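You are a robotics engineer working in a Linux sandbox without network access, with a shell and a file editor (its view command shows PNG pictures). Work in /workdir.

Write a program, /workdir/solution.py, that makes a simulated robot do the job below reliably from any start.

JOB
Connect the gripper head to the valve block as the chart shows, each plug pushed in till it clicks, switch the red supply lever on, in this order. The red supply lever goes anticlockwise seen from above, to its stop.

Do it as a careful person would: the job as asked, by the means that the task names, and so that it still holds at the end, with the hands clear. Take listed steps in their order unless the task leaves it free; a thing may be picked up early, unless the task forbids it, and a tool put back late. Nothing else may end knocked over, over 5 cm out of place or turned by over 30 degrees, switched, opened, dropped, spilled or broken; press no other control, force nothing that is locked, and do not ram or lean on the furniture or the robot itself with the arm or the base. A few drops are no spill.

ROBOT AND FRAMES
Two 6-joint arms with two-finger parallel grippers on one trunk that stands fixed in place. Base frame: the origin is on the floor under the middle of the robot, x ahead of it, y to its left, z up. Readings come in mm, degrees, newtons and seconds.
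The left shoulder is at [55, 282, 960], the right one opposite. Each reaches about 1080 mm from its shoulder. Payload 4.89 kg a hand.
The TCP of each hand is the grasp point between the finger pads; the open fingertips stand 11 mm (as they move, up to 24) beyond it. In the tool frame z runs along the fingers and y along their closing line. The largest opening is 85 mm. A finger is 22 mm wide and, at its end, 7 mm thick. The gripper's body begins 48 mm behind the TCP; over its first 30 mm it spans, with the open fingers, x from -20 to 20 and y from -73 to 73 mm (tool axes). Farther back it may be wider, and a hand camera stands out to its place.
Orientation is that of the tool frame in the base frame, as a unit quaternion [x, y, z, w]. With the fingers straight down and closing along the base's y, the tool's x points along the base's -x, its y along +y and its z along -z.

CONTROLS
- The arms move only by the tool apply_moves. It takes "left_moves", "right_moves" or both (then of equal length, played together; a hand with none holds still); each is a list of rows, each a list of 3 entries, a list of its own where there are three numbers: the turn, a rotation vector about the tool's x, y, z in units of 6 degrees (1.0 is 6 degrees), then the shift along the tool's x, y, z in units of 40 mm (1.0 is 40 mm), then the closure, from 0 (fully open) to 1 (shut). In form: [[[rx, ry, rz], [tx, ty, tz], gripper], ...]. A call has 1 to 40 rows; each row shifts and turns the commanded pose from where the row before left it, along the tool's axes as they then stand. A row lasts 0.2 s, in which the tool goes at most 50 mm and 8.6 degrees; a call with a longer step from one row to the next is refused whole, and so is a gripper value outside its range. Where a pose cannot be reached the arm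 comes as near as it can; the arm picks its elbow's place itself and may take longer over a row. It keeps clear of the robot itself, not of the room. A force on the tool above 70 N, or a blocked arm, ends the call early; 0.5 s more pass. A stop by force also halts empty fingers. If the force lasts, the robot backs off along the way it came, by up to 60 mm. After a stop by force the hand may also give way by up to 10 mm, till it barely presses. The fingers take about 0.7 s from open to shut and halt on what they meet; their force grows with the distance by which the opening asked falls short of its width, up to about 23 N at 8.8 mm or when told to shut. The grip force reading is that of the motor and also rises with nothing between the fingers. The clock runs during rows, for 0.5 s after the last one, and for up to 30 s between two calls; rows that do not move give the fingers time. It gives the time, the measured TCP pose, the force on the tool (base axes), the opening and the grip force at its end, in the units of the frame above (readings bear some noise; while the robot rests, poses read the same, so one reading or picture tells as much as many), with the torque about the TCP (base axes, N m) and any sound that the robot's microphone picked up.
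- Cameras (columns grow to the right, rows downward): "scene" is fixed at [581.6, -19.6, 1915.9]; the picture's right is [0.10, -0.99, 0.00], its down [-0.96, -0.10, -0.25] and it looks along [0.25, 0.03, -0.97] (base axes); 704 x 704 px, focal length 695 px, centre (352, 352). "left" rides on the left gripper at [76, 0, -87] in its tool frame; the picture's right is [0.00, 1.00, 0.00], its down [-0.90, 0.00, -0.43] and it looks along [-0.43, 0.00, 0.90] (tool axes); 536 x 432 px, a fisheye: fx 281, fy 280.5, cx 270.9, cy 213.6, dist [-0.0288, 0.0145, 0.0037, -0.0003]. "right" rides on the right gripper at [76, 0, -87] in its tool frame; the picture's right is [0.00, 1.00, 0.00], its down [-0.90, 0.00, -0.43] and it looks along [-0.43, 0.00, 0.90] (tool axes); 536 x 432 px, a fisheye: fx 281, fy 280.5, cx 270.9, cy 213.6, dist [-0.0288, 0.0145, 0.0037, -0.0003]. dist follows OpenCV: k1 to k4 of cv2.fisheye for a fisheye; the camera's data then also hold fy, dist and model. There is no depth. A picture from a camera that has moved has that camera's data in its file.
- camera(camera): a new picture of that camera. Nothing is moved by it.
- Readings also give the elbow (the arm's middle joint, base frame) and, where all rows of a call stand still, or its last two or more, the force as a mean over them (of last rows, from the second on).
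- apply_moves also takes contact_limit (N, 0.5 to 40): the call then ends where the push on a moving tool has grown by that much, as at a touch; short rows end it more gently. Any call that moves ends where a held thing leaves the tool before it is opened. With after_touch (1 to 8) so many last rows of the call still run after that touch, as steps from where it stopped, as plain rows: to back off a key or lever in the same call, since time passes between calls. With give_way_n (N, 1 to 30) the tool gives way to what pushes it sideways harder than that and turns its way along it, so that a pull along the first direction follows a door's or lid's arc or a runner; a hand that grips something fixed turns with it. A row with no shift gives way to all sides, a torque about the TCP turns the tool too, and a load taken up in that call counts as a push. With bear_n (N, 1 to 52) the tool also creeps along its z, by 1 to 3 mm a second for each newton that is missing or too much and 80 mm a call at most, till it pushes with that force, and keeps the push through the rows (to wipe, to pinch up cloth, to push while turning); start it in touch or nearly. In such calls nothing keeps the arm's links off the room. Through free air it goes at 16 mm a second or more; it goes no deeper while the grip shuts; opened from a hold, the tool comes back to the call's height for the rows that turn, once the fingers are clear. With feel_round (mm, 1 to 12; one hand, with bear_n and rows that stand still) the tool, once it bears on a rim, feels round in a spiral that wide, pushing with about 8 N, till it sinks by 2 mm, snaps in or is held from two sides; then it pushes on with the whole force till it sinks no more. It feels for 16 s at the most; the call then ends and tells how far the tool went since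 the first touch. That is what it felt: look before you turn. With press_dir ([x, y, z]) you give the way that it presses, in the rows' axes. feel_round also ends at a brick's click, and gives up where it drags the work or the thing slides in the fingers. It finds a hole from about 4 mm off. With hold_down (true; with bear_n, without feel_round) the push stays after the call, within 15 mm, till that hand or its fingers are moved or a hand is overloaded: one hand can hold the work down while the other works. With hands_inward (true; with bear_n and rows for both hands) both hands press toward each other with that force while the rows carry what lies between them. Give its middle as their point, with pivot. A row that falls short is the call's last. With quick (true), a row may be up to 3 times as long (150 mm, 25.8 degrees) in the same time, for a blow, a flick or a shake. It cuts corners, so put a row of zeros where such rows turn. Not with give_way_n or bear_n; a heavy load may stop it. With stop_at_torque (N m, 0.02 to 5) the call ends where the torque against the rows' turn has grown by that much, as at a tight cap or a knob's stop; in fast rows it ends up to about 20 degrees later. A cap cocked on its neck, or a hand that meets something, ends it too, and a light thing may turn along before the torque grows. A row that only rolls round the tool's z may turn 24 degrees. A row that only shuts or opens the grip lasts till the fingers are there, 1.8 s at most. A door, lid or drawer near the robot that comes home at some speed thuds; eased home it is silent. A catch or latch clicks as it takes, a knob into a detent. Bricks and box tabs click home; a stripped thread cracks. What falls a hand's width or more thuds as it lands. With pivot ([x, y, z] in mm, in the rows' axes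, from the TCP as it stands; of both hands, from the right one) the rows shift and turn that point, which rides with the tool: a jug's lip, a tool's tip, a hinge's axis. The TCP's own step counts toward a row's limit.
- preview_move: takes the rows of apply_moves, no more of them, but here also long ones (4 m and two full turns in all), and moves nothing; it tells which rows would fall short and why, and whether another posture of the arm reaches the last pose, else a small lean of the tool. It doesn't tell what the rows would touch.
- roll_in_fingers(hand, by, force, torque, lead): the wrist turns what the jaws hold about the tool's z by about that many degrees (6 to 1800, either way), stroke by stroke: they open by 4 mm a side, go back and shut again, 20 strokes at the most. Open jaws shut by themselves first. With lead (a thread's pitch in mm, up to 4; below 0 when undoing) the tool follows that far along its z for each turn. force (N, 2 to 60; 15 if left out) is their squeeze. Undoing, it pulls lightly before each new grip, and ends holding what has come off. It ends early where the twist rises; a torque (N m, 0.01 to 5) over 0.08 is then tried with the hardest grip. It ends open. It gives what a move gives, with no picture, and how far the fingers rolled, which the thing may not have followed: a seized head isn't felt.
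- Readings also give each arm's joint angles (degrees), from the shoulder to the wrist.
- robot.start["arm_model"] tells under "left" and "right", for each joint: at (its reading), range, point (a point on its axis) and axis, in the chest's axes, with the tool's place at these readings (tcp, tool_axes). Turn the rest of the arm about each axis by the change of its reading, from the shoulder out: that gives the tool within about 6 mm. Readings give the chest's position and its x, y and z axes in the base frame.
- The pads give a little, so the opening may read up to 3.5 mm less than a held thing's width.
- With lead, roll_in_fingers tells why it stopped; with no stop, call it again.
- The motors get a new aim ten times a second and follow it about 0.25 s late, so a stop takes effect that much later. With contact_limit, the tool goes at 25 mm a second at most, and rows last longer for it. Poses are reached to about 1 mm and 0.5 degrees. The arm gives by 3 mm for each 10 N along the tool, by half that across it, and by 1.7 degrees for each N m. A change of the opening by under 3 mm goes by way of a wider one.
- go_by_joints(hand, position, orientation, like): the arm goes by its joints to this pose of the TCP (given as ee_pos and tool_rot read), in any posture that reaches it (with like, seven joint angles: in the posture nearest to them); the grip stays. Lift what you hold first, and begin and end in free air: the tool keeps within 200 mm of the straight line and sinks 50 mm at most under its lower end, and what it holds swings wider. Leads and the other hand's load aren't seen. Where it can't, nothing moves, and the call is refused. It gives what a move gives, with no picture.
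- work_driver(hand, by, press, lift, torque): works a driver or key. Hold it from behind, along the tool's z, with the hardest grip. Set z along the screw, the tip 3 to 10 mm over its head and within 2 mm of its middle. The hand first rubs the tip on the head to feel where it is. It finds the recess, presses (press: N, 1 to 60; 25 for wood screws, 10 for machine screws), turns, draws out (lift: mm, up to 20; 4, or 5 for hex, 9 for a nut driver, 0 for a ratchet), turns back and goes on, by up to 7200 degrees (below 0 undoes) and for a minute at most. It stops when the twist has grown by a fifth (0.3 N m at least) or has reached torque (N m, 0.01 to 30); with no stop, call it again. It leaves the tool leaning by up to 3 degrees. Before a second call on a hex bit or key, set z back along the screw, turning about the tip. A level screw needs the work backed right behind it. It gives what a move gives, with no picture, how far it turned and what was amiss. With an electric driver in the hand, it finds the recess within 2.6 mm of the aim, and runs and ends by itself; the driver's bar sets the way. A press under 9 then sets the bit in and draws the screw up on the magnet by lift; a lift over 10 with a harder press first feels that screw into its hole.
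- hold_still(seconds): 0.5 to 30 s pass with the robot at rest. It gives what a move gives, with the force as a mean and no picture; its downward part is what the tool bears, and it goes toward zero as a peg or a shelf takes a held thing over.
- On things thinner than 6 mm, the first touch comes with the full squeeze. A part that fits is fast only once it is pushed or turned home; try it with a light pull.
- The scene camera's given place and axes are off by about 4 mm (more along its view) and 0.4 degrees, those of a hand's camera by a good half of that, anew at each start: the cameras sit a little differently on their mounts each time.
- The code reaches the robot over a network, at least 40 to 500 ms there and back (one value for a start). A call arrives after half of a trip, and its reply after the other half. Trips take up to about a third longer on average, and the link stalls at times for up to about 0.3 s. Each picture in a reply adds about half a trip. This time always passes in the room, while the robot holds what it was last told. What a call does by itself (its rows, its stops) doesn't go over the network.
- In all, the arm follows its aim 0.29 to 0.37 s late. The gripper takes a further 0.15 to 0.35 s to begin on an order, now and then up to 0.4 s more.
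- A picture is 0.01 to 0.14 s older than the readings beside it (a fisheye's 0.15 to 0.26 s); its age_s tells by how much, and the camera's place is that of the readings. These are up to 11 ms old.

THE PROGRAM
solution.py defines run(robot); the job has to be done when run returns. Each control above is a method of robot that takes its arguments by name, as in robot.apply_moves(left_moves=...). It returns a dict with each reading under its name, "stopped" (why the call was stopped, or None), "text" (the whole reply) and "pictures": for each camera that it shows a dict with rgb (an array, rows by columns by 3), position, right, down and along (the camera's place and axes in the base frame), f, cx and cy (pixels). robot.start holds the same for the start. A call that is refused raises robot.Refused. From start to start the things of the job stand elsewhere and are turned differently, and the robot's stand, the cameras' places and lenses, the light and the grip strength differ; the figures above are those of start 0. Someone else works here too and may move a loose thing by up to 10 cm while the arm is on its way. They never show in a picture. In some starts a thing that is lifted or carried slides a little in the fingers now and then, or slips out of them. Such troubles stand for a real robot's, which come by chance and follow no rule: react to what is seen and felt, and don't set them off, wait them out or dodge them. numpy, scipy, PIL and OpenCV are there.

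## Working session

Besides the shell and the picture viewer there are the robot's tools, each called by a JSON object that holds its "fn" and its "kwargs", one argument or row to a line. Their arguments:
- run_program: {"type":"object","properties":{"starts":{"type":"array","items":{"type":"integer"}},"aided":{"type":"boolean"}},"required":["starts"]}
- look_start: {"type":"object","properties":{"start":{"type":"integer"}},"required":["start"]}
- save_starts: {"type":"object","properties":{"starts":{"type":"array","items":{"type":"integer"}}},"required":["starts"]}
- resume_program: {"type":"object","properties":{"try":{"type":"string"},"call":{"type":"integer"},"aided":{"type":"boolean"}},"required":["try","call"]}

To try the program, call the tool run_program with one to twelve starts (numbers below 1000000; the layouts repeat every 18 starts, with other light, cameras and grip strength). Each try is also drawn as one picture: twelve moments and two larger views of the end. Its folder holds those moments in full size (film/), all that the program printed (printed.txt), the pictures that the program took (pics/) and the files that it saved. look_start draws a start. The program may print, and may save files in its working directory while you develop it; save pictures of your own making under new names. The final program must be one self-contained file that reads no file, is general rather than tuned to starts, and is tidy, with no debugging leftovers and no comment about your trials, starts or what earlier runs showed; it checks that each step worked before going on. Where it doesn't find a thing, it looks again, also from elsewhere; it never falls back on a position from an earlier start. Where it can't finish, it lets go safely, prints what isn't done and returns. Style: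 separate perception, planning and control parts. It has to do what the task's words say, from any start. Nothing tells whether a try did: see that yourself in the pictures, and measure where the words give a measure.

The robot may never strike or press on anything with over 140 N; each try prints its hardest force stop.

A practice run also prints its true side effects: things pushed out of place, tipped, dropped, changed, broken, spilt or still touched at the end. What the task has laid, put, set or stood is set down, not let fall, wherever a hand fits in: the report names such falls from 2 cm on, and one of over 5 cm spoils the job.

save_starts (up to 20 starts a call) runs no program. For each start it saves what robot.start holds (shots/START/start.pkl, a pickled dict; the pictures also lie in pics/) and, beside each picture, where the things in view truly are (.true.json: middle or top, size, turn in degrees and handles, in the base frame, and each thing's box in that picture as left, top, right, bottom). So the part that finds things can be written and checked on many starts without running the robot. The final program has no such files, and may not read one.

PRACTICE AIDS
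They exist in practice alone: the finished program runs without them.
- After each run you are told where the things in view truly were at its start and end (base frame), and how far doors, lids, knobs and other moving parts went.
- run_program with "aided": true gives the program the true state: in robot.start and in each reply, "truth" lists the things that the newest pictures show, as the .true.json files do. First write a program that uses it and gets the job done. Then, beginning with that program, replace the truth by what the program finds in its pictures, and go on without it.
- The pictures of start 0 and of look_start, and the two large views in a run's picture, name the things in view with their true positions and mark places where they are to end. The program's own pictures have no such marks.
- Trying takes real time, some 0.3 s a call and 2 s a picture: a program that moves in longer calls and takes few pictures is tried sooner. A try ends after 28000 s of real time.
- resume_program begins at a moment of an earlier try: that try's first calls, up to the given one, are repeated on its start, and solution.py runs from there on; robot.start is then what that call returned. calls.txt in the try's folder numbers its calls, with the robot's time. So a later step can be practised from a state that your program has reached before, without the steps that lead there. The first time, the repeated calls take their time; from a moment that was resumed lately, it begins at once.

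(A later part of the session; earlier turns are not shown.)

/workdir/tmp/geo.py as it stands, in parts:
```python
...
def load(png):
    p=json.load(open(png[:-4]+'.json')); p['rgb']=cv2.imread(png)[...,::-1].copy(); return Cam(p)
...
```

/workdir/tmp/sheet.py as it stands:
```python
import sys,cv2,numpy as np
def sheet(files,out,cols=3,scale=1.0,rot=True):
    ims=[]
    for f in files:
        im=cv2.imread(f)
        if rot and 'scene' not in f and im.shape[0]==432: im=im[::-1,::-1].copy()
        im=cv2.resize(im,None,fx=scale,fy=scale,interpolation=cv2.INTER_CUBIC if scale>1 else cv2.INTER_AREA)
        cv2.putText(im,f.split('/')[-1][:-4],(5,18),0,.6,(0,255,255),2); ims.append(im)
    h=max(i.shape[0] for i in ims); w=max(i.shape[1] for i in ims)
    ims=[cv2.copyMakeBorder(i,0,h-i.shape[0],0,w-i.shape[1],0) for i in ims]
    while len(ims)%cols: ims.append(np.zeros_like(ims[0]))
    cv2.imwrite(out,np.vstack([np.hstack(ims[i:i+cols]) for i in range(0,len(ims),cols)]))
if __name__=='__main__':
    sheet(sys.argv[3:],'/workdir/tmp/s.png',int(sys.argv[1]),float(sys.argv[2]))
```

```bash
mkdir -p /workdir/src; cd /workdir/src; cat > 10_geometry.py <<'E'
"""Hook a gripper head up to a valve block as the chart shows, then switch the supply on.

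Lengths are in mm, angles in degrees, forces in N.  The "bench" frame has its origin on the
table top between the two blocks, in the plane of the port mouths; x points into the ports,
y to the left and z up.
"""
import copy
import itertools
from dataclasses import dataclass

import cv2
import numpy as np
from scipy import ndimage
from scipy.optimize import least_squares, linear_sum_assignment, minimize
from scipy.spatial.transform import Rotation

# ======================================================================================
# Shapes of the parts
# ======================================================================================

AIR, SENSOR = "air line", "sensor lead"
VALVE_PORTS, HEAD_PORTS = "123456", "ABCDEF"
PORT_Y = dict(zip(VALVE_PORTS + HEAD_PORTS, np.r_[195:24:-34, -25:-196:-34].astype(float)))
PORT_KIND = dict(zip(VALVE_PORTS + HEAD_PORTS, ([AIR] * 4 + [SENSOR] * 2) * 2))
PORT_Z = 45.0
BAR_Z = 86.0
LEVER_PIVOT = np.array([30.0, 52.0, 108.0])

# Boxes in the bench frame, as (low corner, high corner).
BLOCK_BOXES = [((-4, -219, 0), (104, 219, 5)), ((2, -213, 0), (34, 213, 87)),
               ((34, -205, 0), (90, 208, 94)), ((85, 40, 0), (112, 75, 70)),
               ((18, 5, 86), (42, 70, 117))]

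# Along a plug's axis, from its middle: strain relief, coloured body, collar, pin.
PLUG_TAIL, BODY_REAR, BODY_FRONT, COLLAR_FRONT, PLUG_TIP = -24.0, -14.0, 2.0, 11.0, 24.0
PLUG_RADIUS = 7.0
CABLE_RADIUS = 2.0
SEATED_DEPTH = 12.0

FINGER_REACH, FINGER_HALF_WIDTH, FINGER_THICKNESS, FULL_OPENING = 24.0, 11.0, 7.0, 85.0
UP = np.array([0.0, 0.0, 1.0])


# ======================================================================================
# Geometry
# ======================================================================================

def wrap(angle):
    return (angle + 180.0) % 360.0 - 180.0


def heading(yaw):
    return np.array([np.cos(np.radians(yaw)), np.sin(np.radians(yaw)), 0.0])


def bearing(vector):
    return np.degrees(np.arctan2(vector[1], vector[0]))


def turned(yaw):
    return np.column_stack([heading(yaw), heading(yaw + 90.0), UP])


def tool_axes(yaw, tilt):
    """Fingers down, swung forward by tilt; the camera looks along yaw."""
    c, s = np.cos(np.radians(tilt)), np.sin(np.radians(tilt))
    return turned(yaw) @ np.array([[-c, 0.0, s], [0.0, 1.0, 0.0], [-s, 0.0, -c]])


def grid(*axes):
    return np.stack(np.meshgrid(*axes, indexing="ij"), axis=-1).astype(float)


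def box_distance(points, boxes):
    gaps = [np.maximum(np.maximum(np.subtract(low, points), points - np.array(high)), 0.0)
            for low, high in boxes]
    return np.min([np.linalg.norm(gap, axis=-1) for gap in gaps], axis=0)


@dataclass
class Bench:
    origin: np.ndarray
    yaw: float

    def world(self, points):
        return np.asarray(points, float) @ turned(self.yaw).T + self.origin

    def local(self, points):
        return (np.asarray(points, float) - self.origin) @ turned(self.yaw)

    def port(self, name):
        return self.world([0.0, PORT_Y[name], PORT_Z])

    @property
    def table_z(self):
        return self.origin[2]


class View:
    """A picture with its camera model."""

    def __init__(self, picture):
        self.rgb = np.asarray(picture["rgb"])
        self.position = np.array(picture["position"], float)
        left, _, right = np.linalg.svd(np.array([picture[k] for k in ("right", "down", "along")], float).T)
        self.axes = left @ right
        self.focal = np.array([picture["f"], picture.get("fy", picture["f"])], float)
        self.centre = np.array([picture["cx"], picture["cy"]], float)
        self.fisheye = picture.get("model") == "fisheye"
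        self.dist = np.array(picture.get("dist", np.zeros(4)), float)[:4]

    def remounted(self, error):
        """The same view, with the camera shifted and turned in its own axes."""
        view = copy.copy(self)
        view.position = self.position + self.axes @ error[:3]
        view.axes = self.axes @ Rotation.from_rotvec(error[3:], degrees=True).as_matrix()
        return view

    def _stretch(self, angle):
        return np.polyval(np.r_[self.dist[::-1], 1.0], angle * angle)

    def project(self, points):
        q = (np.asarray(points, float) - self.position) @ self.axes
        if self.fisheye:
            radius = np.hypot(q[..., 0], q[..., 1]) + 1e-9
            angle = np.minimum(np.arctan2(radius, q[..., 2]), 1.5)
            scale = angle * self._stretch(angle) / radius
        else:
            scale = 1.0 / np.maximum(q[..., 2], 1e-3)
        return self.centre + self.focal * q[..., :2] * scale[..., None]

    def rays(self, pixels):
        xy = (np.asarray(pixels, float) - self.centre) / self.focal
        radius = np.linalg.norm(xy, axis=-1) + 1e-9
        angle = radius if self.fisheye else np.arctan(radius)
        for _ in range(6 if self.fisheye else 0):
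            angle = radius / self._stretch(angle)
        local = np.concatenate([xy * (np.sin(angle) / radius)[..., None], np.cos(angle)[..., None]], axis=-1)
        return local @ self.axes.T

    def at_height(self, pixels, z):
        rays = self.rays(pixels)
        return self.position + rays * ((z - self.position[2]) / np.minimum(rays[..., 2], -1e-3))[..., None]

    def sample(self, image, points):
        """Values of an image of this view at a 2-D array of points in the room; 0 outside."""
        pixels = self.project(points).astype(np.float32)
        return cv2.remap(image, pixels[..., 0], pixels[..., 1], cv2.INTER_LINEAR)


class Kinematics:
    """Reach of one arm, from the joint axes that the robot reports."""

    def __init__(self, start, side):
        model = start["arm_model"][side]
        points, axes = np.array(model["point"], float), np.array(model["axis"], float)
        chest = np.array(start["chest position"], float)
        tool_z = np.array(model["tool_axes"][2], float)
        wrist = points[5] + axes[5] * ((points[6] - points[5]) @ axes[5])
        in_plane = lambda a, b: np.linalg.norm(np.cross(points[a] - points[b], axes[1]))
        self.base = chest + points[0]
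        self.offset = (wrist - points[0]) @ axes[1]
        self.upper_arm, self.forearm = in_plane(3, 1), in_plane(4, 3)
        self.wrist_link = np.linalg.norm(wrist - points[5])
        self.tool_length = (np.array(model["tcp"]) - wrist) @ tool_z

    def posture(self, position, yaw, tilt):
        """Length in hand before the elbow is straight, and the last joint's turn from its middle."""
        axes = tool_axes(yaw, tilt)
        wrist = position - self.tool_length * axes[:, 2] - self.base
        plane = bearing(wrist) - np.degrees(np.arcsin(np.clip(self.offset / np.hypot(*wrist[:2]), -1, 1)))
        link = np.cross(axes[:, 2], heading(plane + 90.0))
        link /= np.linalg.norm(link)
        spare = self.upper_arm + self.forearm - np.linalg.norm(wrist - self.wrist_link * link - self.offset * heading(plane + 90.0))
        roll = np.degrees(np.arctan2(-link @ axes[:, 1], -link @ axes[:, 0]))
        return spare, (yaw - plane) + wrap(roll - (yaw - plane))

    def reaches(self, position, yaw, tilt, margin=8.0):
        spare, roll = self.posture(position, yaw, tilt)
        return spare > margin and abs(roll) < 170.0
E
cat > 20_perception.py <<'E'


# ======================================================================================
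# Perception
# ======================================================================================

def ramp(values, low, high):
    return np.clip((values - low) / (high - low), 0.0, 1.0).astype(np.float32)


class Colours:
    """Soft masks of the job's colours in a view, free of the picture's colour cast."""

    TABLE_TINT = np.array([0.06, -0.11])

    def __init__(self, view):
        smooth = cv2.GaussianBlur(view.rgb.astype(np.float32), (0, 0), 0.6)
        log = np.log(smooth + 8.0)
        tint = np.stack([log[..., 0] - log[..., 1], log[..., 2] - log[..., 1]], axis=-1)
        self.light = log.mean(axis=-1)
        table = self.TABLE_TINT
        for reach in (0.16, 0.08):
            near = np.linalg.norm(tint - table, axis=-1) < reach
            if near.sum() > 500:
                bright = near & (self.light >= np.percentile(self.light[near], 70))
                table = np.median(tint[bright], axis=0)
        red, blue = np.moveaxis(tint - table, -1, 0).astype(np.float32)
        self.blueness = blue - red
        self.greenness = -red - np.maximum(blue + 0.2, 0.0)
        self.red = ramp(red, 0.35, 0.55) * ramp(blue, -0.4, -0.25)
        self.yellow = ramp(-blue, 0.25, 0.45) * ramp(red, -0.05, 0.05)


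def landmark_points():
    """Points on top of the fixture: yellow ones, red ones, and ones that are neither."""
    yellow = grid([9, 14, 20, 25, 30], np.linspace(-209, -11, 23), [BAR_Z]).reshape(-1, 3)
    red = grid([27, 30, 33], np.linspace(11, 63, 10), [115]).reshape(-1, 3)
    plain = np.vstack([grid([12, 20], np.linspace(80, 205, 12), [BAR_Z]).reshape(-1, 3),
                       grid([39], np.r_[-170:-49:10], [BAR_Z]).reshape(-1, 3),
                       grid([12, 20, 28], [-232, 10], [BAR_Z]).reshape(-1, 3),
                       grid([30], [-2, 2, 72, 76], [115]).reshape(-1, 3)])
    return yellow, red, plain


def bench_score(sights, bench):
    """How well the yellow bar and the red lever fit the (view, yellow, red) sights."""
    bar, lever, plain = (bench.world(points)[None] for points in landmark_points())
    scores = [view.sample(yellow, bar).mean() + 0.6 * view.sample(red, lever).mean()
              - 0.6 * np.maximum(view.sample(yellow, plain[:, :-4]), 0).mean()
              - 0.2 * view.sample(red, plain[:, -4:]).mean() for view, yellow, red in sights]
    return float(np.mean(scores))


def find_bench(views):
    """Rough place of the two blocks, or None.  Views from several sides fix the height."""
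    colours = [Colours(view) for view in views]

    def sights(blur):
        return [(view, cv2.GaussianBlur(c.yellow, (0, 0), blur), cv2.GaussianBlur(c.red, (0, 0), blur))
                for view, c in zip(views, colours)]

    def posed(x):
        return Bench(np.array(x[:3]), x[3])

    coarse, fine = sights(2.0), sights(0.8)
    guesses = []
    for view, c in zip(views, colours):
        count, _, stats, centres = cv2.connectedComponentsWithStats((c.red > 0.5).astype(np.uint8))
        blobs = [k for k in np.argsort(-stats[:, cv2.CC_STAT_AREA]) if k and stats[k, cv2.CC_STAT_AREA] > 25]
        for k, z, yaw in itertools.product(blobs[:2], range(550, 951, 40), range(-80, 81, 5)):
            lever = view.at_height(centres[k], z + LEVER_PIVOT[2])
            x = np.r_[lever - turned(yaw) @ (LEVER_PIVOT - [0, 14, 0]), yaw]
            guesses.append((bench_score(coarse, posed(x)), tuple(x)))
    if not guesses:
        return None
    best = np.array(max(guesses)[1])
    along = (best[:3] - views[0].position) / np.linalg.norm(best[:3] - views[0].position)
    steps = np.array([[0, 0, 0, 0], [5, 0, 0, 0], [0, 5, 0, 0], [*(25 * along), 0], [0, 0, 0, 2]])
    for stage in (coarse, fine):
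        fit = minimize(lambda x: -bench_score(stage, posed(x)), best, method="Nelder-Mead",
                       options={"initial_simplex": best + steps, "xatol": 0.3, "fatol": 1e-3})
        best = fit.x
    return posed(best) if -fit.fun > 0.6 else None
E
cat > /workdir/build.sh <<'E'
#!/bin/bash
cd /workdir
cat src/[0-9]*.py > lib.py
cat lib.py "$@" > solution.py
E
chmod +x /workdir/build.sh; cd /workdir; cat src/[0-9]*.py > lib.py; cat > tmp/t4.py <<'E'
import sys; sys.path.insert(0,'/workdir')
from lib import *
import pickle,json,time
np.set_printoptions(precision=1,suppress=True,linewidth=200)
out={}
for i in range(18):
    d=pickle.load(open(f'shots/{i}/start.pkl','rb'))
    V=[View(d['pictures'][c]) for c in ['scene','left','right']]
    t=time.time(); b=find_bench(V[:1]); t1=time.time()-t; b3=find_bench(V)
    print(i,b.origin,round(b.yaw,1),'%.1fs'%t1,'|',(b3.origin,round(b3.yaw,1)) if b3 else None)
    o=V[0].position+(b.origin-V[0].position)*(730-V[0].position[2])/(b.origin[2]-V[0].position[2])
    out[i]=(o,b.yaw)
pickle.dump(out,open('tmp/bench.pkl','wb'))
K=Kinematics(d,'right'); print(vars(K)); print(K.posture(np.array(d['right_ee_pos']),0,0),d['right_joint angles'])
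K=Kinematics(d,'left'); print(K.posture(np.array(d['left_ee_pos']),0,0),d['left_joint angles'])
E
python3 tmp/t4.py
```

```text
0 [826.6 -28.4 689.4] 0.0 0.9s | (array([819.6, -29.9, 718.9]), np.float64(0.4))
1 [ 869.4 -130.9  706.2] 0.6 0.5s | (array([ 861.9, -132.6,  728.8]), np.float64(1.7))
2 [756.1 -71.4 662.3] 44.5 0.4s | (array([740.7, -80.9, 722.1]), np.float64(45.9))
3 [818.6 -34.8 675.2] -0.4 0.3s | (array([802.5, -31. , 738.3]), np.float64(1.1))
4 [829.5 -35.4 686.7] -0.0 0.3s | (array([819. , -36.5, 720. ]), np.float64(0.4))
5 [ 828.6 -141.8  675.4] -0.1 0.4s | (array([ 812.3, -132.6,  730.3]), np.float64(0.8))
6 [826.7 -24.7 693.6] 0.1 0.4s | (array([818.4, -29.3, 721.3]), np.float64(0.6))
7 [834.7 -17.3 781.3] 0.9 0.3s | (array([851.7,   5.3, 736.3]), np.float64(1.0))
8 [827.1 -31.3 666.9] -0.3 0.3s | (array([812.7, -30. , 728.1]), np.float64(0.6))
9 [761.4 -96.7 777.1] 0.8 0.5s | (array([807.8, -35.6, 730.7]), np.float64(1.4))
10 [875.7  81.7 692.7] -0.2 0.4s | (array([863.4,  73.9, 727.5]), np.float64(1.2))
11 [742.7 -74.5 710. ] 45.1 0.4s | (array([738.7, -80.1, 726.6]), np.float64(45.4))
12 [877.7 -40.3 668.9] 0.0 0.3s | (array([864.8, -31.3, 725.4]), np.float64(0.4))
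13 [821.3  24.4 669.7] -0.6 0.5s | (array([808. ,  23.7, 728.8]), np.float64(0.3))
14 [872.5  62.5 715.9] -0.1 0.5s | (array([869.4,  59.8, 723.2]), np.float64(1.2))
15 [821.9 -27.8 694.2] 0.2 0.4s | (array([814.1, -31.8, 724.2]), np.float64(0.3))
16 [ 742.8 -125.8  772.7] 46.0 0.7s | (array([742.5, -82.2, 721.9]), np.float64(45.8))
17 [ 882.  -123.5  688.9] 0.3 0.7s | (array([ 868. , -130.6,  721.3]), np.float64(0.6))
{'base': array([  60.1, -420.2,  959.9]), 'offset': np.float64(133.97959), 'upper_arm': np.float64(425.03791606885187), 'forearm': np.float64(391.96670508266766), 'wrist_link': np.float64(100.06327287476994), 'tool_length': np.float64(242.0100103595877)}
(np.float64(214.50109065815968), np.float64(-6.161467643121469)) [6.1, -3.1, 0.0, 85.1, 81.9, 90.0, 6.1]
(np.float64(226.6806480387021), np.float64(22.06847655767232)) [22.1, -0.6, 0.0, 87.5, 86.9, 90.0, 22.1]
```

```bash
cd /workdir; cat > tmp/t5.py <<'E'
import sys; sys.path.insert(0,'/workdir')
from lib import *
import pickle,json,time
np.set_printoptions(precision=0,suppress=True,linewidth=200)
B=pickle.load(open('tmp/bench.pkl','rb'))
def mt(K,p,yaw,back):
    for t in range(0,61,5):
        if all(K.reaches(p-heading(yaw)*back-tool_axes(yaw,t)[:,2]*(17+h),yaw,t) for h in (0,30)): return t
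    return '-'
for i in range(18):
    d=pickle.load(open(f'shots/{i}/start.pkl','rb'))
    b=Bench(*B[i]); K={s:Kinematics(d,s) for s in ['left','right']}
    print(i,b.origin,round(b.yaw),*[s[0].upper()+':'+','.join(str(mt(K[s],b.port(p),b.yaw,18)) for p in PORT_Y) for s in K],'lever',[mt(K[s],b.world(LEVER_PIVOT+[35,0,0]),b.yaw,0) for s in K])
    P=set()
    for c in ['scene','left','right']:
        for x in json.load(open(f'shots/{i}/pics/000_{c}.true.json'))['things']:
            if 'size' in x: P.add((x['name'][0],*x['centre'],x['yaw']+90))
    s=''
    for n,x,y,z,yaw in sorted(P,key=lambda p:-b.local(p[1:4])[1]):
        if abs(wrap(yaw-b.yaw))>100: yaw-=180
        l=b.local([x,y,z]); s+=f" {n}({l[0]:.0f},{l[1]:.0f},{wrap(yaw-b.yaw):.0f}):{mt(K['left' if l[1]>0 else 'right'],np.array([x,y,z]),yaw,6)}"
    print('    ',s)
E
python3 tmp/t5.py
```

```text
0 [818. -28. 730.] 0 L:0,0,0,0,0,0,0,0,5,10,15,25 R:10,5,0,0,0,0,0,0,0,0,0,0 lever [5, 10]
      a(-83,398,-27):0 a(-6,394,-27):0 a(178,281,-1):10 a(108,251,-1):0 a(-77,244,-31):0 a(-1,234,-32):0 s(169,-193,-25):10 s(219,-251,-25):20 a(192,-300,28):10 a(115,-305,28):0
1 [ 863. -133.  730.] 1 L:0,0,0,0,5,10,20,30,40,-,-,- R:5,0,0,0,0,0,0,0,0,0,0,0 lever [30, 10]
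      a(101,407,-10):0 a(27,388,-10):0 a(205,353,36):- a(168,287,36):- a(-28,243,-8):0 a(-101,221,-8):0 a(111,-260,0):0 a(173,-275,5):15 s(110,-333,-16):0 s(179,-367,-32):20
2 [741. -77. 730.] 45 L:0,0,0,0,0,0,0,0,-,-,-,- R:0,0,0,0,0,0,0,0,0,0,0,0 lever [0, 0]
      a(30,406,-12):0 a(-44,390,-12):0 a(186,349,0):0 a(117,317,0):0 a(198,235,15):0 a(139,186,15):0 a(128,-243,19):25 a(206,-248,19):- s(-55,-322,5):0 s(18,-345,6):10
3 [805. -28. 730.] 0 L:0,0,0,0,0,0,0,0,0,5,10,20 R:10,5,0,0,0,0,0,0,0,0,0,0 lever [5, 5]
      a(128,417,-4):0 a(56,390,-4):0 a(163,325,-28):0 a(240,319,-28):20 a(124,258,-15):0 a(48,245,-15):0 a(132,-262,9):0 a(206,-281,9):10 s(184,-346,29):5 s(108,-353,29):0
4 [817. -41. 730.] 0 L:0,0,0,0,0,0,0,0,5,10,20,25 R:10,5,0,0,0,0,0,0,0,0,0,0 lever [5, 10]
      a(11,417,-3):0 a(-61,389,-3):0 a(35,371,13):0 a(-26,325,13):0 a(54,316,-26):0 a(131,313,-26):0 s(92,-229,-2):0 a(-3,-263,6):0 s(161,-264,-2):5 a(70,-287,6):0
5 [ 816. -132.  730.] 0 L:0,0,0,0,0,0,10,15,25,35,-,- R:0,0,0,0,0,0,0,0,0,0,0,0 lever [15, 0]
      a(187,376,-1):10 a(116,346,-1):0 a(35,333,8):0 a(187,303,31):20 a(-30,292,8):0 a(143,240,31):15 a(126,-261,-1):0 a(196,-292,-1):10 s(55,-329,4):0 s(120,-355,2):0
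6 [818. -27. 730.] 0 L:0,0,0,0,0,0,0,0,5,10,15,25 R:10,5,0,0,0,0,0,0,0,0,0,0 lever [5, 10]
      a(-13,408,-14):0 a(-89,395,-14):0 a(82,365,10):0 a(19,322,10):0 a(154,296,32):5 a(110,233,32):0 a(73,-238,3):0 a(140,-265,9):0 s(145,-330,-23):0 s(184,-380,-16):5
7 [852.   7. 730.] 1 L:0,0,0,0,0,0,0,0,5,10,15,25 R:25,20,10,5,5,0,0,0,0,0,0,0 lever [10, 20]
      a(47,381,1):0 a(-22,347,1):0 a(116,336,-24):0 a(193,334,-26):15 a(18,303,9):0 a(-45,262,9):0 a(163,-134,-30):35 a(208,-196,-30):- s(83,-316,4):0 s(155,-342,1):10
8 [814. -26. 730.] 0 L:0,0,0,0,0,0,0,0,0,5,15,20 R:10,5,0,0,0,0,0,0,0,0,0,0 lever [5, 10]
      a(147,405,-4):0 a(75,378,-4):0 a(186,334,-19):10 a(110,327,-19):0 a(-33,228,15):0 a(-93,180,15):0 a(26,-240,29):0 a(-51,-248,29):0 s(31,-340,15):0 s(106,-350,15):0
9 [798. -48. 730.] 1 L:0,0,0,0,0,0,0,0,5,10,15,25 R:5,0,0,0,0,0,0,0,0,0,0,0 lever [5, 5]
      a(214,432,-13):10 a(139,418,-13):0 a(115,362,-14):0 a(40,348,-14):0 a(56,275,-8):0 a(-17,253,-8):0 a(228,-220,27):15 a(152,-223,27):0 s(126,-349,22):0 s(203,-352,22):10
10 [866.  78. 730.] 0 L:0,0,0,0,0,0,0,0,0,5,5,10 R:-,45,30,25,15,10,5,0,0,0,0,0 lever [5, 40]
      a(215,398,-16):30 a(139,387,-16):10 a(43,329,-19):0 a(-33,322,-19):0 a(-7,277,-19):0 a(-83,270,-19):0 a(-91,-221,-10):0 s(149,-248,-27):25 a(-27,-263,-10):0 s(199,-306,-27):40
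11 [740. -81. 730.] 45 L:0,0,0,0,0,0,0,0,-,-,-,- R:0,0,0,0,0,0,0,0,0,0,0,0 lever [0, 0]
      a(67,388,-17):0 a(-9,379,-17):0 a(185,246,-21):0 a(108,242,-21):0 a(-34,172,23):0 a(-86,115,23):0 a(158,-196,-3):15 a(227,-230,-3):45 s(38,-328,-3):10 s(107,-363,-3):35
12 [866. -28. 730.] 0 L:0,0,0,0,0,0,5,10,15,20,25,40 R:20,15,10,5,0,0,0,0,0,0,0,0 lever [15, 20]
      a(-18,401,-29):0 a(59,395,-29):0 a(72,291,14):0 a(202,265,15):30 a(12,245,14):0 a(142,217,15):15 s(119,-249,-20):5 a(26,-253,-3):0 a(94,-287,-3):0 s(174,-302,-20):20
13 [810.  27. 730.] -1 L:0,0,0,0,0,0,0,0,0,0,5,10 R:20,15,5,0,0,0,0,0,0,0,0,0 lever [0, 15]
      a(79,414,-8):0 a(5,393,-8):0 a(192,371,21):10 a(129,316,-27):0 a(188,260,-24):10 a(111,259,-19):0 a(139,-226,-25):0 a(188,-284,-25):10 s(-15,-318,3):0 s(56,-346,3):0
14 [869.  61. 730.] 0 L:0,0,0,0,0,0,0,0,0,5,10,15 R:-,40,30,20,15,10,5,0,0,0,0,0 lever [5, 35]
      a(77,396,-19):0 a(1,389,-19):0 a(176,292,21):20 a(37,273,-14):0 a(-38,259,-14):0 a(122,253,24):5 a(164,-226,31):25 a(89,-235,31):5 s(-19,-300,11):0 s(56,-315,11):0
15 [814. -32. 730.] 0 L:0,0,0,0,0,0,0,0,5,10,15,25 R:10,5,0,0,0,0,0,0,0,0,0,0 lever [5, 10]
      a(52,409,-21):0 a(-25,404,-21):0 a(190,273,10):10 a(-68,259,-34):0 a(8,246,-34):0 a(126,230,10):0 a(134,-187,-1):0 a(203,-219,-1):15 s(118,-326,14):0 s(193,-340,14):10
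16 [744. -93. 730.] 46 L:0,0,0,0,0,0,0,0,-,-,-,- R:0,0,0,0,0,0,0,0,0,0,0,0 lever [0, 0]
      a(40,421,-18):0 a(-37,412,-18):0 a(11,337,-20):0 a(-66,333,-20):0 a(184,216,30):0 a(140,153,30):0 s(108,-222,20):15 s(185,-228,20):50 a(118,-286,35):- a(43,-301,35):20
17 [ 868. -126.  730.] 0 L:0,0,0,0,5,10,20,25,35,-,-,- R:5,0,0,0,0,0,0,0,0,0,0,0 lever [30, 10]
      a(-4,348,7):0 a(-70,309,7):0 a(221,279,11):- a(157,235,11):30 a(-10,229,33):0 a(-51,165,33):0 a(-31,-173,31):0 s(137,-178,-29):10 a(-107,-182,31):0 s(182,-239,-29):20
```

```bash
cd /workdir/src; grep -o "stopped in row 7.*" ../runs/004_start0/printed.txt | head -1; cat > 21_ports.py <<'E'


def face_patch(view, image, bench, name, half, step=0.25):
    """The image around a port as seen from straight ahead, with the points that it shows."""
    span = np.arange(-half, half + step / 2, step)
    points = bench.world(grid([0.0], PORT_Y[name] + span, PORT_Z + span)[0])
    return view.sample(image, points), points


def find_holes(view, colours, bench, search, names=PORT_Y):
    """Pixels of the empty ports' holes, by port name."""
    holes = {}
    for name in names:
        sight = bench.local(view.position) - [0.0, PORT_Y[name], PORT_Z]
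        if -sight[0] < 0.66 * np.linalg.norm(sight):
            continue
        air = PORT_KIND[name] == AIR
        reach = 7.0 if search < 5 else 10.0
        span = np.arange(-reach, reach + 0.1, 0.25)
        radius = np.hypot(*np.meshgrid(span, span))
        ring = cv2.GaussianBlur(((radius > (3.8 if air else 4.6)) & (radius < 8.5)).astype(np.float32), (0, 0), 4)
        patch, points = face_patch(view, colours.blueness if air else colours.greenness, bench, name, reach + search)
        if air or search >= 5:
            patch = np.maximum(patch, 0.0)
        match = cv2.matchTemplate(patch, ring, cv2.TM_CCOEFF_NORMED, mask=(radius <= reach).astype(np.float32))
        match = np.nan_to_num(match, nan=0.0, posinf=0.0, neginf=0.0)
        row, column = np.unravel_index(match.argmax(), match.shape)
        inside = 0 < row < len(match) - 1 and 0 < column < len(match) - 1
        if inside and match[row, column] > 0.7 and patch.max() > (0.35 if air else 0.1):
            holes[name] = view.project(points[row + len(span) // 2, column + len(span) // 2])
    return holes


def calibrate(bench, views):
    """Fits the bench and the hand cameras' mounts to the ports in (side, view) pairs.

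    Returns the bench and the mount error for each side, or None where too few ports agree.
    """
    colours = [Colours(view) for _, view in views]
    x = np.r_[bench.origin, bench.yaw, np.zeros(12)]

    def unpack(x):
        return Bench(x[:3], x[3]), {"left": x[4:10], "right": x[10:16]}

    def misses(x, holes):
        bench, mounts = unpack(x)
        return np.vstack([view.remounted(mounts[side]).project([bench.port(n) for n in found]) - list(found.values())
                          for (side, view), found in zip(views, holes) if found])

    prior = 0.25 / np.tile([1.5, 1.5, 2.0, 0.2, 0.2, 0.2], 2)
    for search, scale in ((15.0, 2.0), (6.0, 0.7), (2.5, 0.3)):
        bench, mounts = unpack(x)
        holes = [find_holes(view.remounted(mounts[side]), c, bench, search) for (side, view), c in zip(views, colours)]
        if sum(len(found) for found in holes) < 12:
            return None
        x = least_squares(lambda x: np.r_[misses(x, holes).ravel(), prior * x[4:]], x, loss="soft_l1", f_scale=scale).x
    errors = np.linalg.norm(misses(x, holes), axis=1)
    print("calibration", len(errors), [len(h) for h in holes], np.percentile(errors, [50, 90]).round(2), x.round(2))  #DBG
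    return unpack(x) if np.sum(errors < 1.0) >= 4 * len(views) else None
E
cat > 40_control.py <<'E'


# ======================================================================================
# Control
# ======================================================================================

class Trouble(Exception):
    """A step did not go as planned."""


class Arm:
    """One arm.  Its aim is kept as a position with the yaw and tilt of tool_axes()."""

    ROW_SECONDS = 0.2
    ROW_TURN = 8.0

    def __init__(self, robot, side):
        self.robot, self.side = robot, side
        self.kinematics = Kinematics(robot.start, side)
        self.mount = np.zeros(6)
        self.closure = 0.0
        self.heard = ""
        self._read(robot.start)
        self.yaw = bearing(np.cross(self.axes[:, 1], UP))
        self.tilt = np.degrees(np.arcsin(self.axes[:, 2] @ heading(self.yaw)))
        self._adopt_reading()

    def _read(self, reply):
        self.position = np.array(reply[f"{self.side}_ee_pos"], float)
        self.axes = Rotation.from_quat(reply[f"{self.side}_tool_rot"]).as_matrix()
        self.force = np.array(reply[f"{self.side}_contact_force"], float)
        self.torque = np.array(reply[f"{self.side}_wrist_torque"], float)
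        self.width = float(reply[f"{self.side}_grip_width"])
        self.stopped = reply["stopped"]
        self.heard += " ".join(line for line in reply["text"].splitlines() if line.startswith("heard"))
        self.time = reply["time_s"]  #DBG

    def _adopt_reading(self):
        self.aim, self.aim_axes = self.position.copy(), self.axes.copy()

    def _send(self, rows, **options):
        self._read(self.robot.apply_moves(**{f"{self.side}_moves": rows}, **options))

    def _still(self):
        return [[0.0, 0.0, 0.0], [0.0, 0.0, 0.0], self.closure]

    def follow(self, waypoints, speed=220.0, settle=0, **options):
        """Goes through (position, yaw, tilt) waypoints; False where the move ended early."""
        rows, poses = [], []
        position, axes = self.aim, self.aim_axes
        last = np.r_[self.aim, self.yaw, self.tilt]
        for waypoint in waypoints:
            goal = np.hstack(waypoint)
            count = max(np.linalg.norm(goal[:3] - last[:3]) / (speed * self.ROW_SECONDS),
                        np.linalg.norm(goal[3:] - last[3:]) / (self.ROW_TURN - 1.0), 1.0)
            for pose in np.linspace(last, goal, int(np.ceil(count)) + 1)[1:]:
                new_axes = tool_axes(*pose[3:])
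                turn = Rotation.from_matrix(axes.T @ new_axes).as_rotvec(degrees=True)
                turn *= min(1.0, self.ROW_TURN / (np.linalg.norm(turn) + 1e-9))
                rows.append([(turn / 6.0).tolist(), (axes.T @ (pose[:3] - position) / 40.0).tolist(), self.closure])
                position, axes = pose[:3], axes @ Rotation.from_rotvec(turn, degrees=True).as_matrix()
                poses.append((pose, axes))
            last = goal
        rows += [self._still()] * settle
        poses += poses[-1:] * settle
        for first in range(0, len(rows), 40):
            self._send(rows[first:first + 40], **options)
            pose, self.aim_axes = poses[first:first + 40][-1]
            self.aim, (self.yaw, self.tilt) = pose[:3], pose[3:]
            if self.stopped or np.linalg.norm(self.position - self.aim) > 15.0:
                print("   ended early:", self.stopped, self.position, self.aim)  #DBG
                self._adopt_reading()
                self.yaw += wrap(bearing(np.cross(self.axes[:, 1], UP)) - self.yaw)
                self.tilt = np.degrees(np.arcsin(self.axes[:, 2] @ heading(self.yaw)))
                return False
        return True

    def shift(self, step, **options):
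        return self.follow([(self.aim + step, self.yaw, self.tilt)], **options)

    def trim(self, goal, tolerance=0.6):
        """Takes out what the measured position still misses of the goal."""
        for _ in range(3):
            if np.linalg.norm(goal - self.position) < tolerance:
                break
            self.shift(goal - self.position, settle=1)

    def open_to(self, width):
        self.closure = float(np.clip(1.0 - width / FULL_OPENING, 0.0, 1.0))
        self._send([self._still()])

    def look(self):
        return View(self.robot.camera(camera=self.side)["pictures"][self.side]).remounted(self.mount)
E
cat > /workdir/tmp/e1.py <<'E'

np.set_printoptions(precision=1,suppress=True,linewidth=200)
def run(robot):
    arms={s:Arm(robot,s) for s in ('left','right')}
    V=[View(robot.start['pictures'][c]) for c in ['scene','left','right']]
    b=find_bench(V); print(b)
    views=[]
    for s,a in arms.items():
        sg=1 if s=='left' else -1
        for p,yaw,tilt in [((-140,120,190),0,20),((-80,110,125),0,32),((-70,130,110),-28,15),((-75,40,110),25,30),((-45,80,85),0,10)]:
            w=(b.world(np.array(p)*[1,sg,1]),b.yaw+sg*yaw,tilt); print(a.kinematics.posture(*w))
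            a.follow([w],settle=1); views.append((s,a.look()))
        a.follow([(a.aim+[-50,0,150],a.yaw,a.tilt),([420,330*sg,1150],0,0)])
    b,m=calibrate(b,views)
    for s,a in arms.items(): a.mount=m[s]
    scene=lambda: robot.camera(camera='scene')
    R=arms['right']
    c=np.array([934,-333,737.]); yaw=28; tilt=10
    tcp=c-heading(yaw)*7+[0,0,20]
    R.closure=.65
    R.follow([(b.world([0,-320,280]),0,0)],settle=1); R.look()
    R.follow([(tcp+[0,0,70],yaw,tilt)],settle=1); R.look()
    R.follow([(tcp,yaw,tilt)],speed=60,settle=1); R.trim(tcp); R.open_to(0); print(R.width); R.look()
    F=b.world([20,-320,0])
    R.follow([(tcp+[0,0,100],yaw,tilt),(F+[0,0,300],0,20)],speed=150); scene(); print(R.force)
    R.follow([(F+[0,0,450],0,25)],speed=120); scene(); print(R.force,R.kinematics.posture(R.aim,R.yaw,R.tilt))
    R.follow([(F+[0,0,520],0,30)],speed=120); scene(); R.look(); print(R.force,R.kinematics.posture(R.aim,R.yaw,R.tilt))
    L=arms['left']
    L.follow([([600,-20,900],-50,45)],settle=1); L.look()
    Q=b.world([-70,-60,0])
    R.follow([(Q+[0,0,520],0,20)],speed=100); L.look(); L.look()
    R.follow([(Q+[-20,0,470],0,20)],speed=80); L.look()
    R.follow([(Q+[-70,0,420],0,20)],speed=80); L.look()
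    R.follow([(Q+[-130,-30,330],0,10)],speed=100); L.look()
    R.follow([(Q+[-130,-90,200],0,10),(b.world([-70,-127,100]),0,10)],speed=100); L.look(); scene(); R.look()
    R.follow([(b.world([-70,-127,30]),0,10)],speed=100); R.open_to(30)
E
cd /workdir; ./build.sh tmp/e1.py
```

```text
stopped in row 7 (right hand): the force on the tool changed by as much as was asked; the commanded pose now lies on the row's line, as far along as the tool got ["stopped in row 7 (right hand): the force on the tool changed by as much as was asked; the commanded pose now lies on the row's line, as far along as the tool got"]
```

{"fn": "run_program", "kwargs": {
  "starts": [0]
}}

```text
start 0: the program ran to its end; ended at 99 s after 53 calls; force stops 0; side effects: none; picture: runs/005_start0/film.png
truly, at the start (base frame, mm): blue air line middle [668.0, 420.0, 728.0]; air coupling middle [812.0, 366.0, 737.0], turned -117.0 degrees; air coupling middle [735.0, 370.0, 737.0], turned -117.0 degrees; blue air line middle [843.0, 243.0, 733.0]; air coupling middle [996.0, 253.0, 737.0], turned -91.0 degrees; air coupling middle [926.0, 223.0, 737.0], turned -91.0 degrees; blue air line middle [680.0, 275.0, 734.0]; air coupling middle [817.0, 206.0, 737.0], turned -122.0 degrees; air coupling middle [741.0, 216.0, 737.0], turned -121.0 degrees; blue air line middle [869.0, -387.0, 733.0]; air coupling middle [934.0, -333.0, 737.0], turned -62.0 degrees; air coupling middle [1011.0, -328.0, 737.0], turned -62.0 degrees; grey sensor lead middle [912.0, -274.0, 733.0]; sensor plug middle [988.0, -221.0, 737.0], turned -115.0 degrees; sensor plug middle [1038.0, -279.0, 737.0], turned -115.0 degrees; grey sensor lead middle [686.0, -464.0, 733.0]
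truly, at the end (base frame, mm): blue air line middle [668.0, 420.0, 728.0]; air coupling middle [812.0, 366.0, 737.0], turned -117.0 degrees; air coupling middle [735.0, 370.0, 737.0], turned -117.0 degrees; blue air line middle [843.0, 243.0, 733.0]; air coupling middle [996.0, 253.0, 737.0], turned -91.0 degrees; air coupling middle [926.0, 223.0, 737.0], turned -91.0 degrees; blue air line middle [680.0, 275.0, 734.0]; air coupling middle [817.0, 206.0, 737.0], turned -122.0 degrees; air coupling middle [741.0, 216.0, 737.0], turned -121.0 degrees; blue air line middle [670.0, -199.0, 733.0]; air coupling middle [749.0, -156.0, 738.0], turned -75.0 degrees; air coupling middle [660.0, -79.0, 737.0], turned 37.0 degrees; grey sensor lead middle [912.0, -274.0, 733.0]; sensor plug middle [988.0, -221.0, 737.0], turned -115.0 degrees; sensor plug middle [1038.0, -279.0, 737.0], turned -115.0 degrees; grey sensor lead middle [715.0, -445.0, 733.0]
Bench(origin=array([819.6, -29.9, 718.9]), yaw=np.float64(0.38580750609451475))
(np.float64(276.3827302322213), np.float64(18.72539226314528))
(np.float64(268.17776027639127), np.float64(17.36494777871191))
(np.float64(224.73890062480416), np.float64(-13.53294739147492))
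(np.float64(184.48617567823908), np.float64(49.71543831772489))
(np.float64(156.82352060643268), np.float64(18.926054587229764))
(np.float64(305.1466750274412), np.float64(-12.507863421152235))
(np.float64(297.54340944370813), np.float64(-11.844901680108471))
(np.float64(246.465126305764), np.float64(19.30541068095674))
(np.float64(221.58432170497326), np.float64(-44.30909338551561))
(np.float64(183.66193272351074), np.float64(-13.68898945687613))
calibration 60 [5, 8, 5, 8, 4, 6, 7, 5, 8, 4] [0.1 0.3] [812.8 -29.9 729.9   0.1   0.2  -0.1  -5.9  -0.1   0.1  -0.2  -0.2  -0.7  -1.1  -0.2   0.1  -0. ]
14.2
[-0.5  0.3  0.3]
[ 0.3 -0.1 -1. ] (np.float64(121.88937729996326), np.float64(4.976480873786388))
[-0.2  0.1 -0.2] (np.float64(102.32529319551975), np.float64(4.895052481979818))
```

```bash
cd /workdir; d=$(ls -d runs/* | tail -1); ls $d/pics/*.png | xargs -n1 basename | tr '\n' ' '
```

```text
000_left.png 000_right.png 000_scene.png 002_left.png 005_left.png 007_left.png 010_left.png 012_left.png 016_right.png 019_right.png 021_right.png 024_right.png 026_right.png 031_right.png 033_right.png 037_right.png 040_scene.png 042_scene.png 044_scene.png 045_right.png 047_left.png 050_left.png 051_left.png 054_left.png 056_left.png 059_left.png 061_left.png 063_scene.png 064_right.png 
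```

```bash
cd /workdir; P=runs/005_start0/pics; python3 tmp/sheet.py 4 0.7 $P/031_right.png $P/033_right.png $P/045_right.png $P/047_left.png $P/050_left.png $P/051_left.png $P/054_left.png $P/056_left.png $P/059_left.png $P/061_left.png $P/064_right.png; python3 -c "
import cv2,numpy as np
cv2.imwrite('tmp/z.png',np.hstack([cv2.imread('$P/%03d_scene.png'%n)[230:600,330:700] for n in (40,42,44,63)]))"
```

```text
(no output)
```

View /workdir/tmp/s.png

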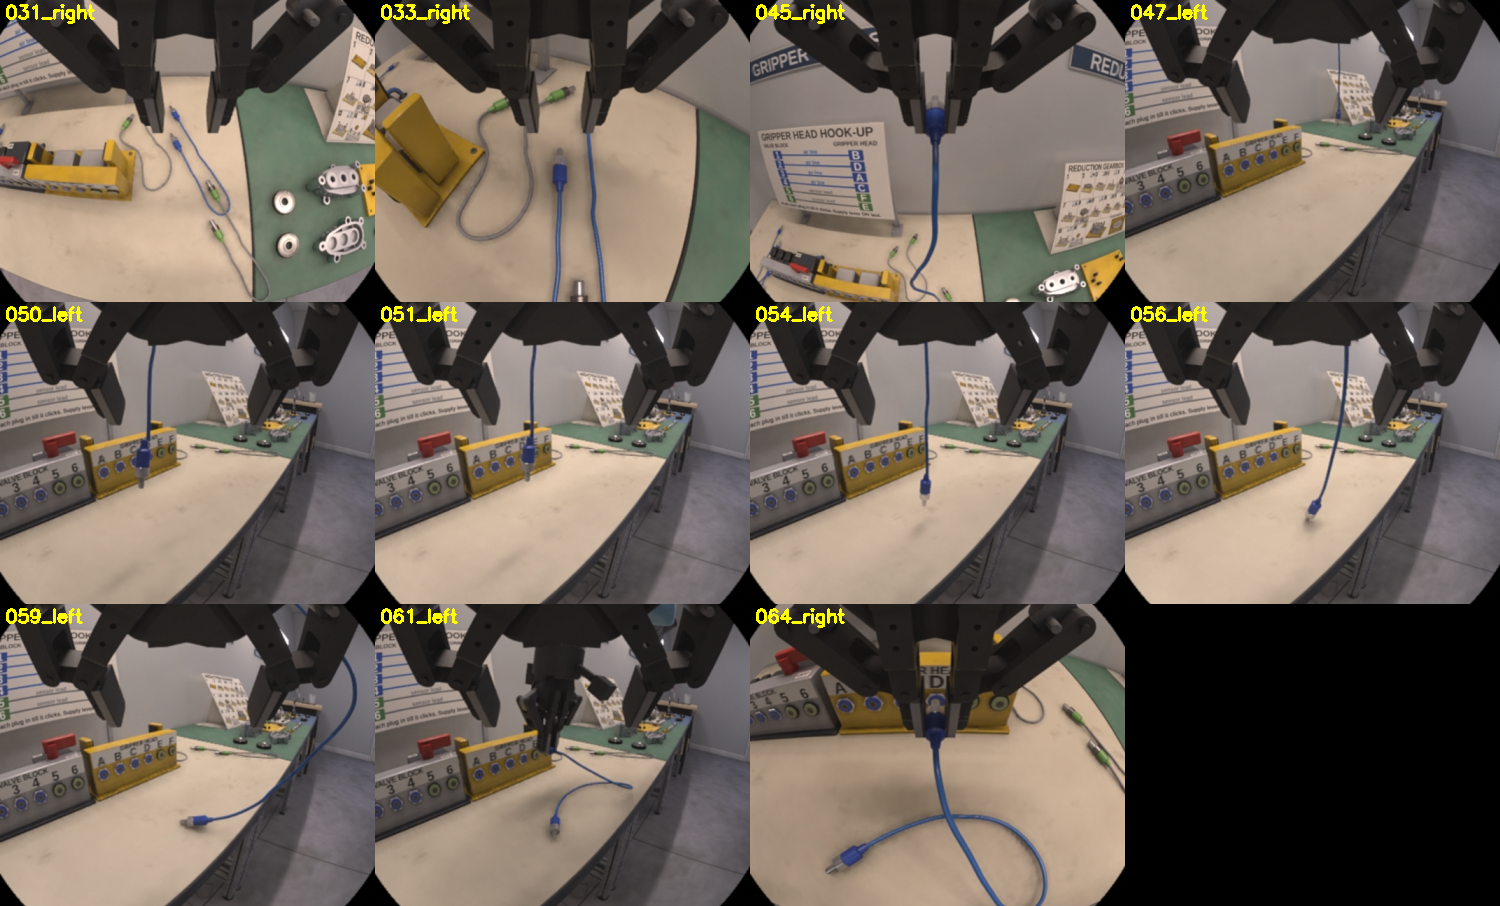

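View /workdir/tmp/z.png

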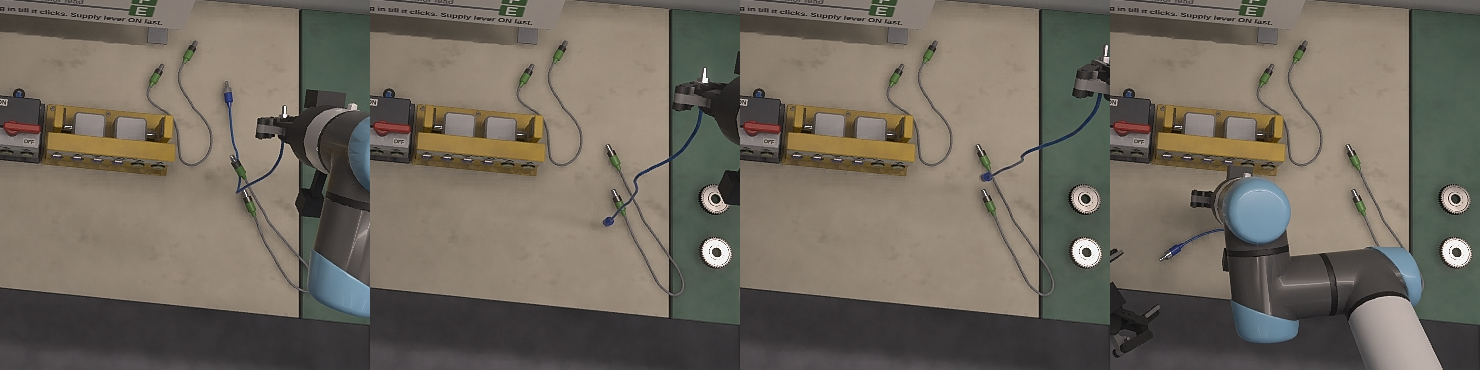

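```bash
cd /workdir; cat > tmp/e2.py <<'E'

np.set_printoptions(precision=2,suppress=True,linewidth=200)
def run(robot):
    import pickle
    arms={s:Arm(robot,s) for s in ('left','right')}
    V=[View(robot.start['pictures'][c]) for c in ['scene','left','right']]
    b=find_bench(V); print(b)
    views=[]; D={}
    for s,a in arms.items():
        sg=1 if s=='left' else -1
        w=(b.world([0,290*sg,290]),b.yaw,0); print(a.kinematics.posture(*w))
        for t in range(0,45,5):
            if a.kinematics.reaches(w[0],w[1],t): break
        a.follow([(w[0],w[1],t)],settle=1); D['side_'+s]=a.look()
        w=(b.world([-70,60*sg,250]),b.yaw,0); print(a.kinematics.posture(*w))
        a.follow([w],settle=1); D['front_'+s]=a.look()
        for p,yaw,tilt in [((-100,110,140),0,32),((-70,130,110),-28,15),((-75,40,110),25,30),((-45,80,85),0,10)]:
            w=(b.world(np.array(p)*[1,sg,1]),b.yaw+sg*yaw,tilt); print(a.kinematics.posture(*w))
            a.follow([w],settle=1); views.append((s,a.look()))
        if s=='right':
            a.follow([(a.aim+[0,0,120],a.yaw,a.tilt),(b.world([20,0,320]),b.yaw,55)],settle=1); D['chart']=a.look()
        a.follow([(a.aim+[-50,0,100],a.yaw,a.tilt),([400,330*sg,1150],0,0)])
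    D['scene']=View(robot.camera(camera='scene')['pictures']['scene'])
    r=calibrate(b,views); print(r)
    D['views']=views; D['coarse']=vars(b); D['start']=V
    conv=lambda x: vars(x) if isinstance(x,View) else [conv(y) for y in x] if isinstance(x,(list,tuple)) else x
    pickle.dump({k:conv(v) for k,v in D.items()},open('data.pkl','wb'))
E
./build.sh tmp/e2.py
```

```text
(no output)
```

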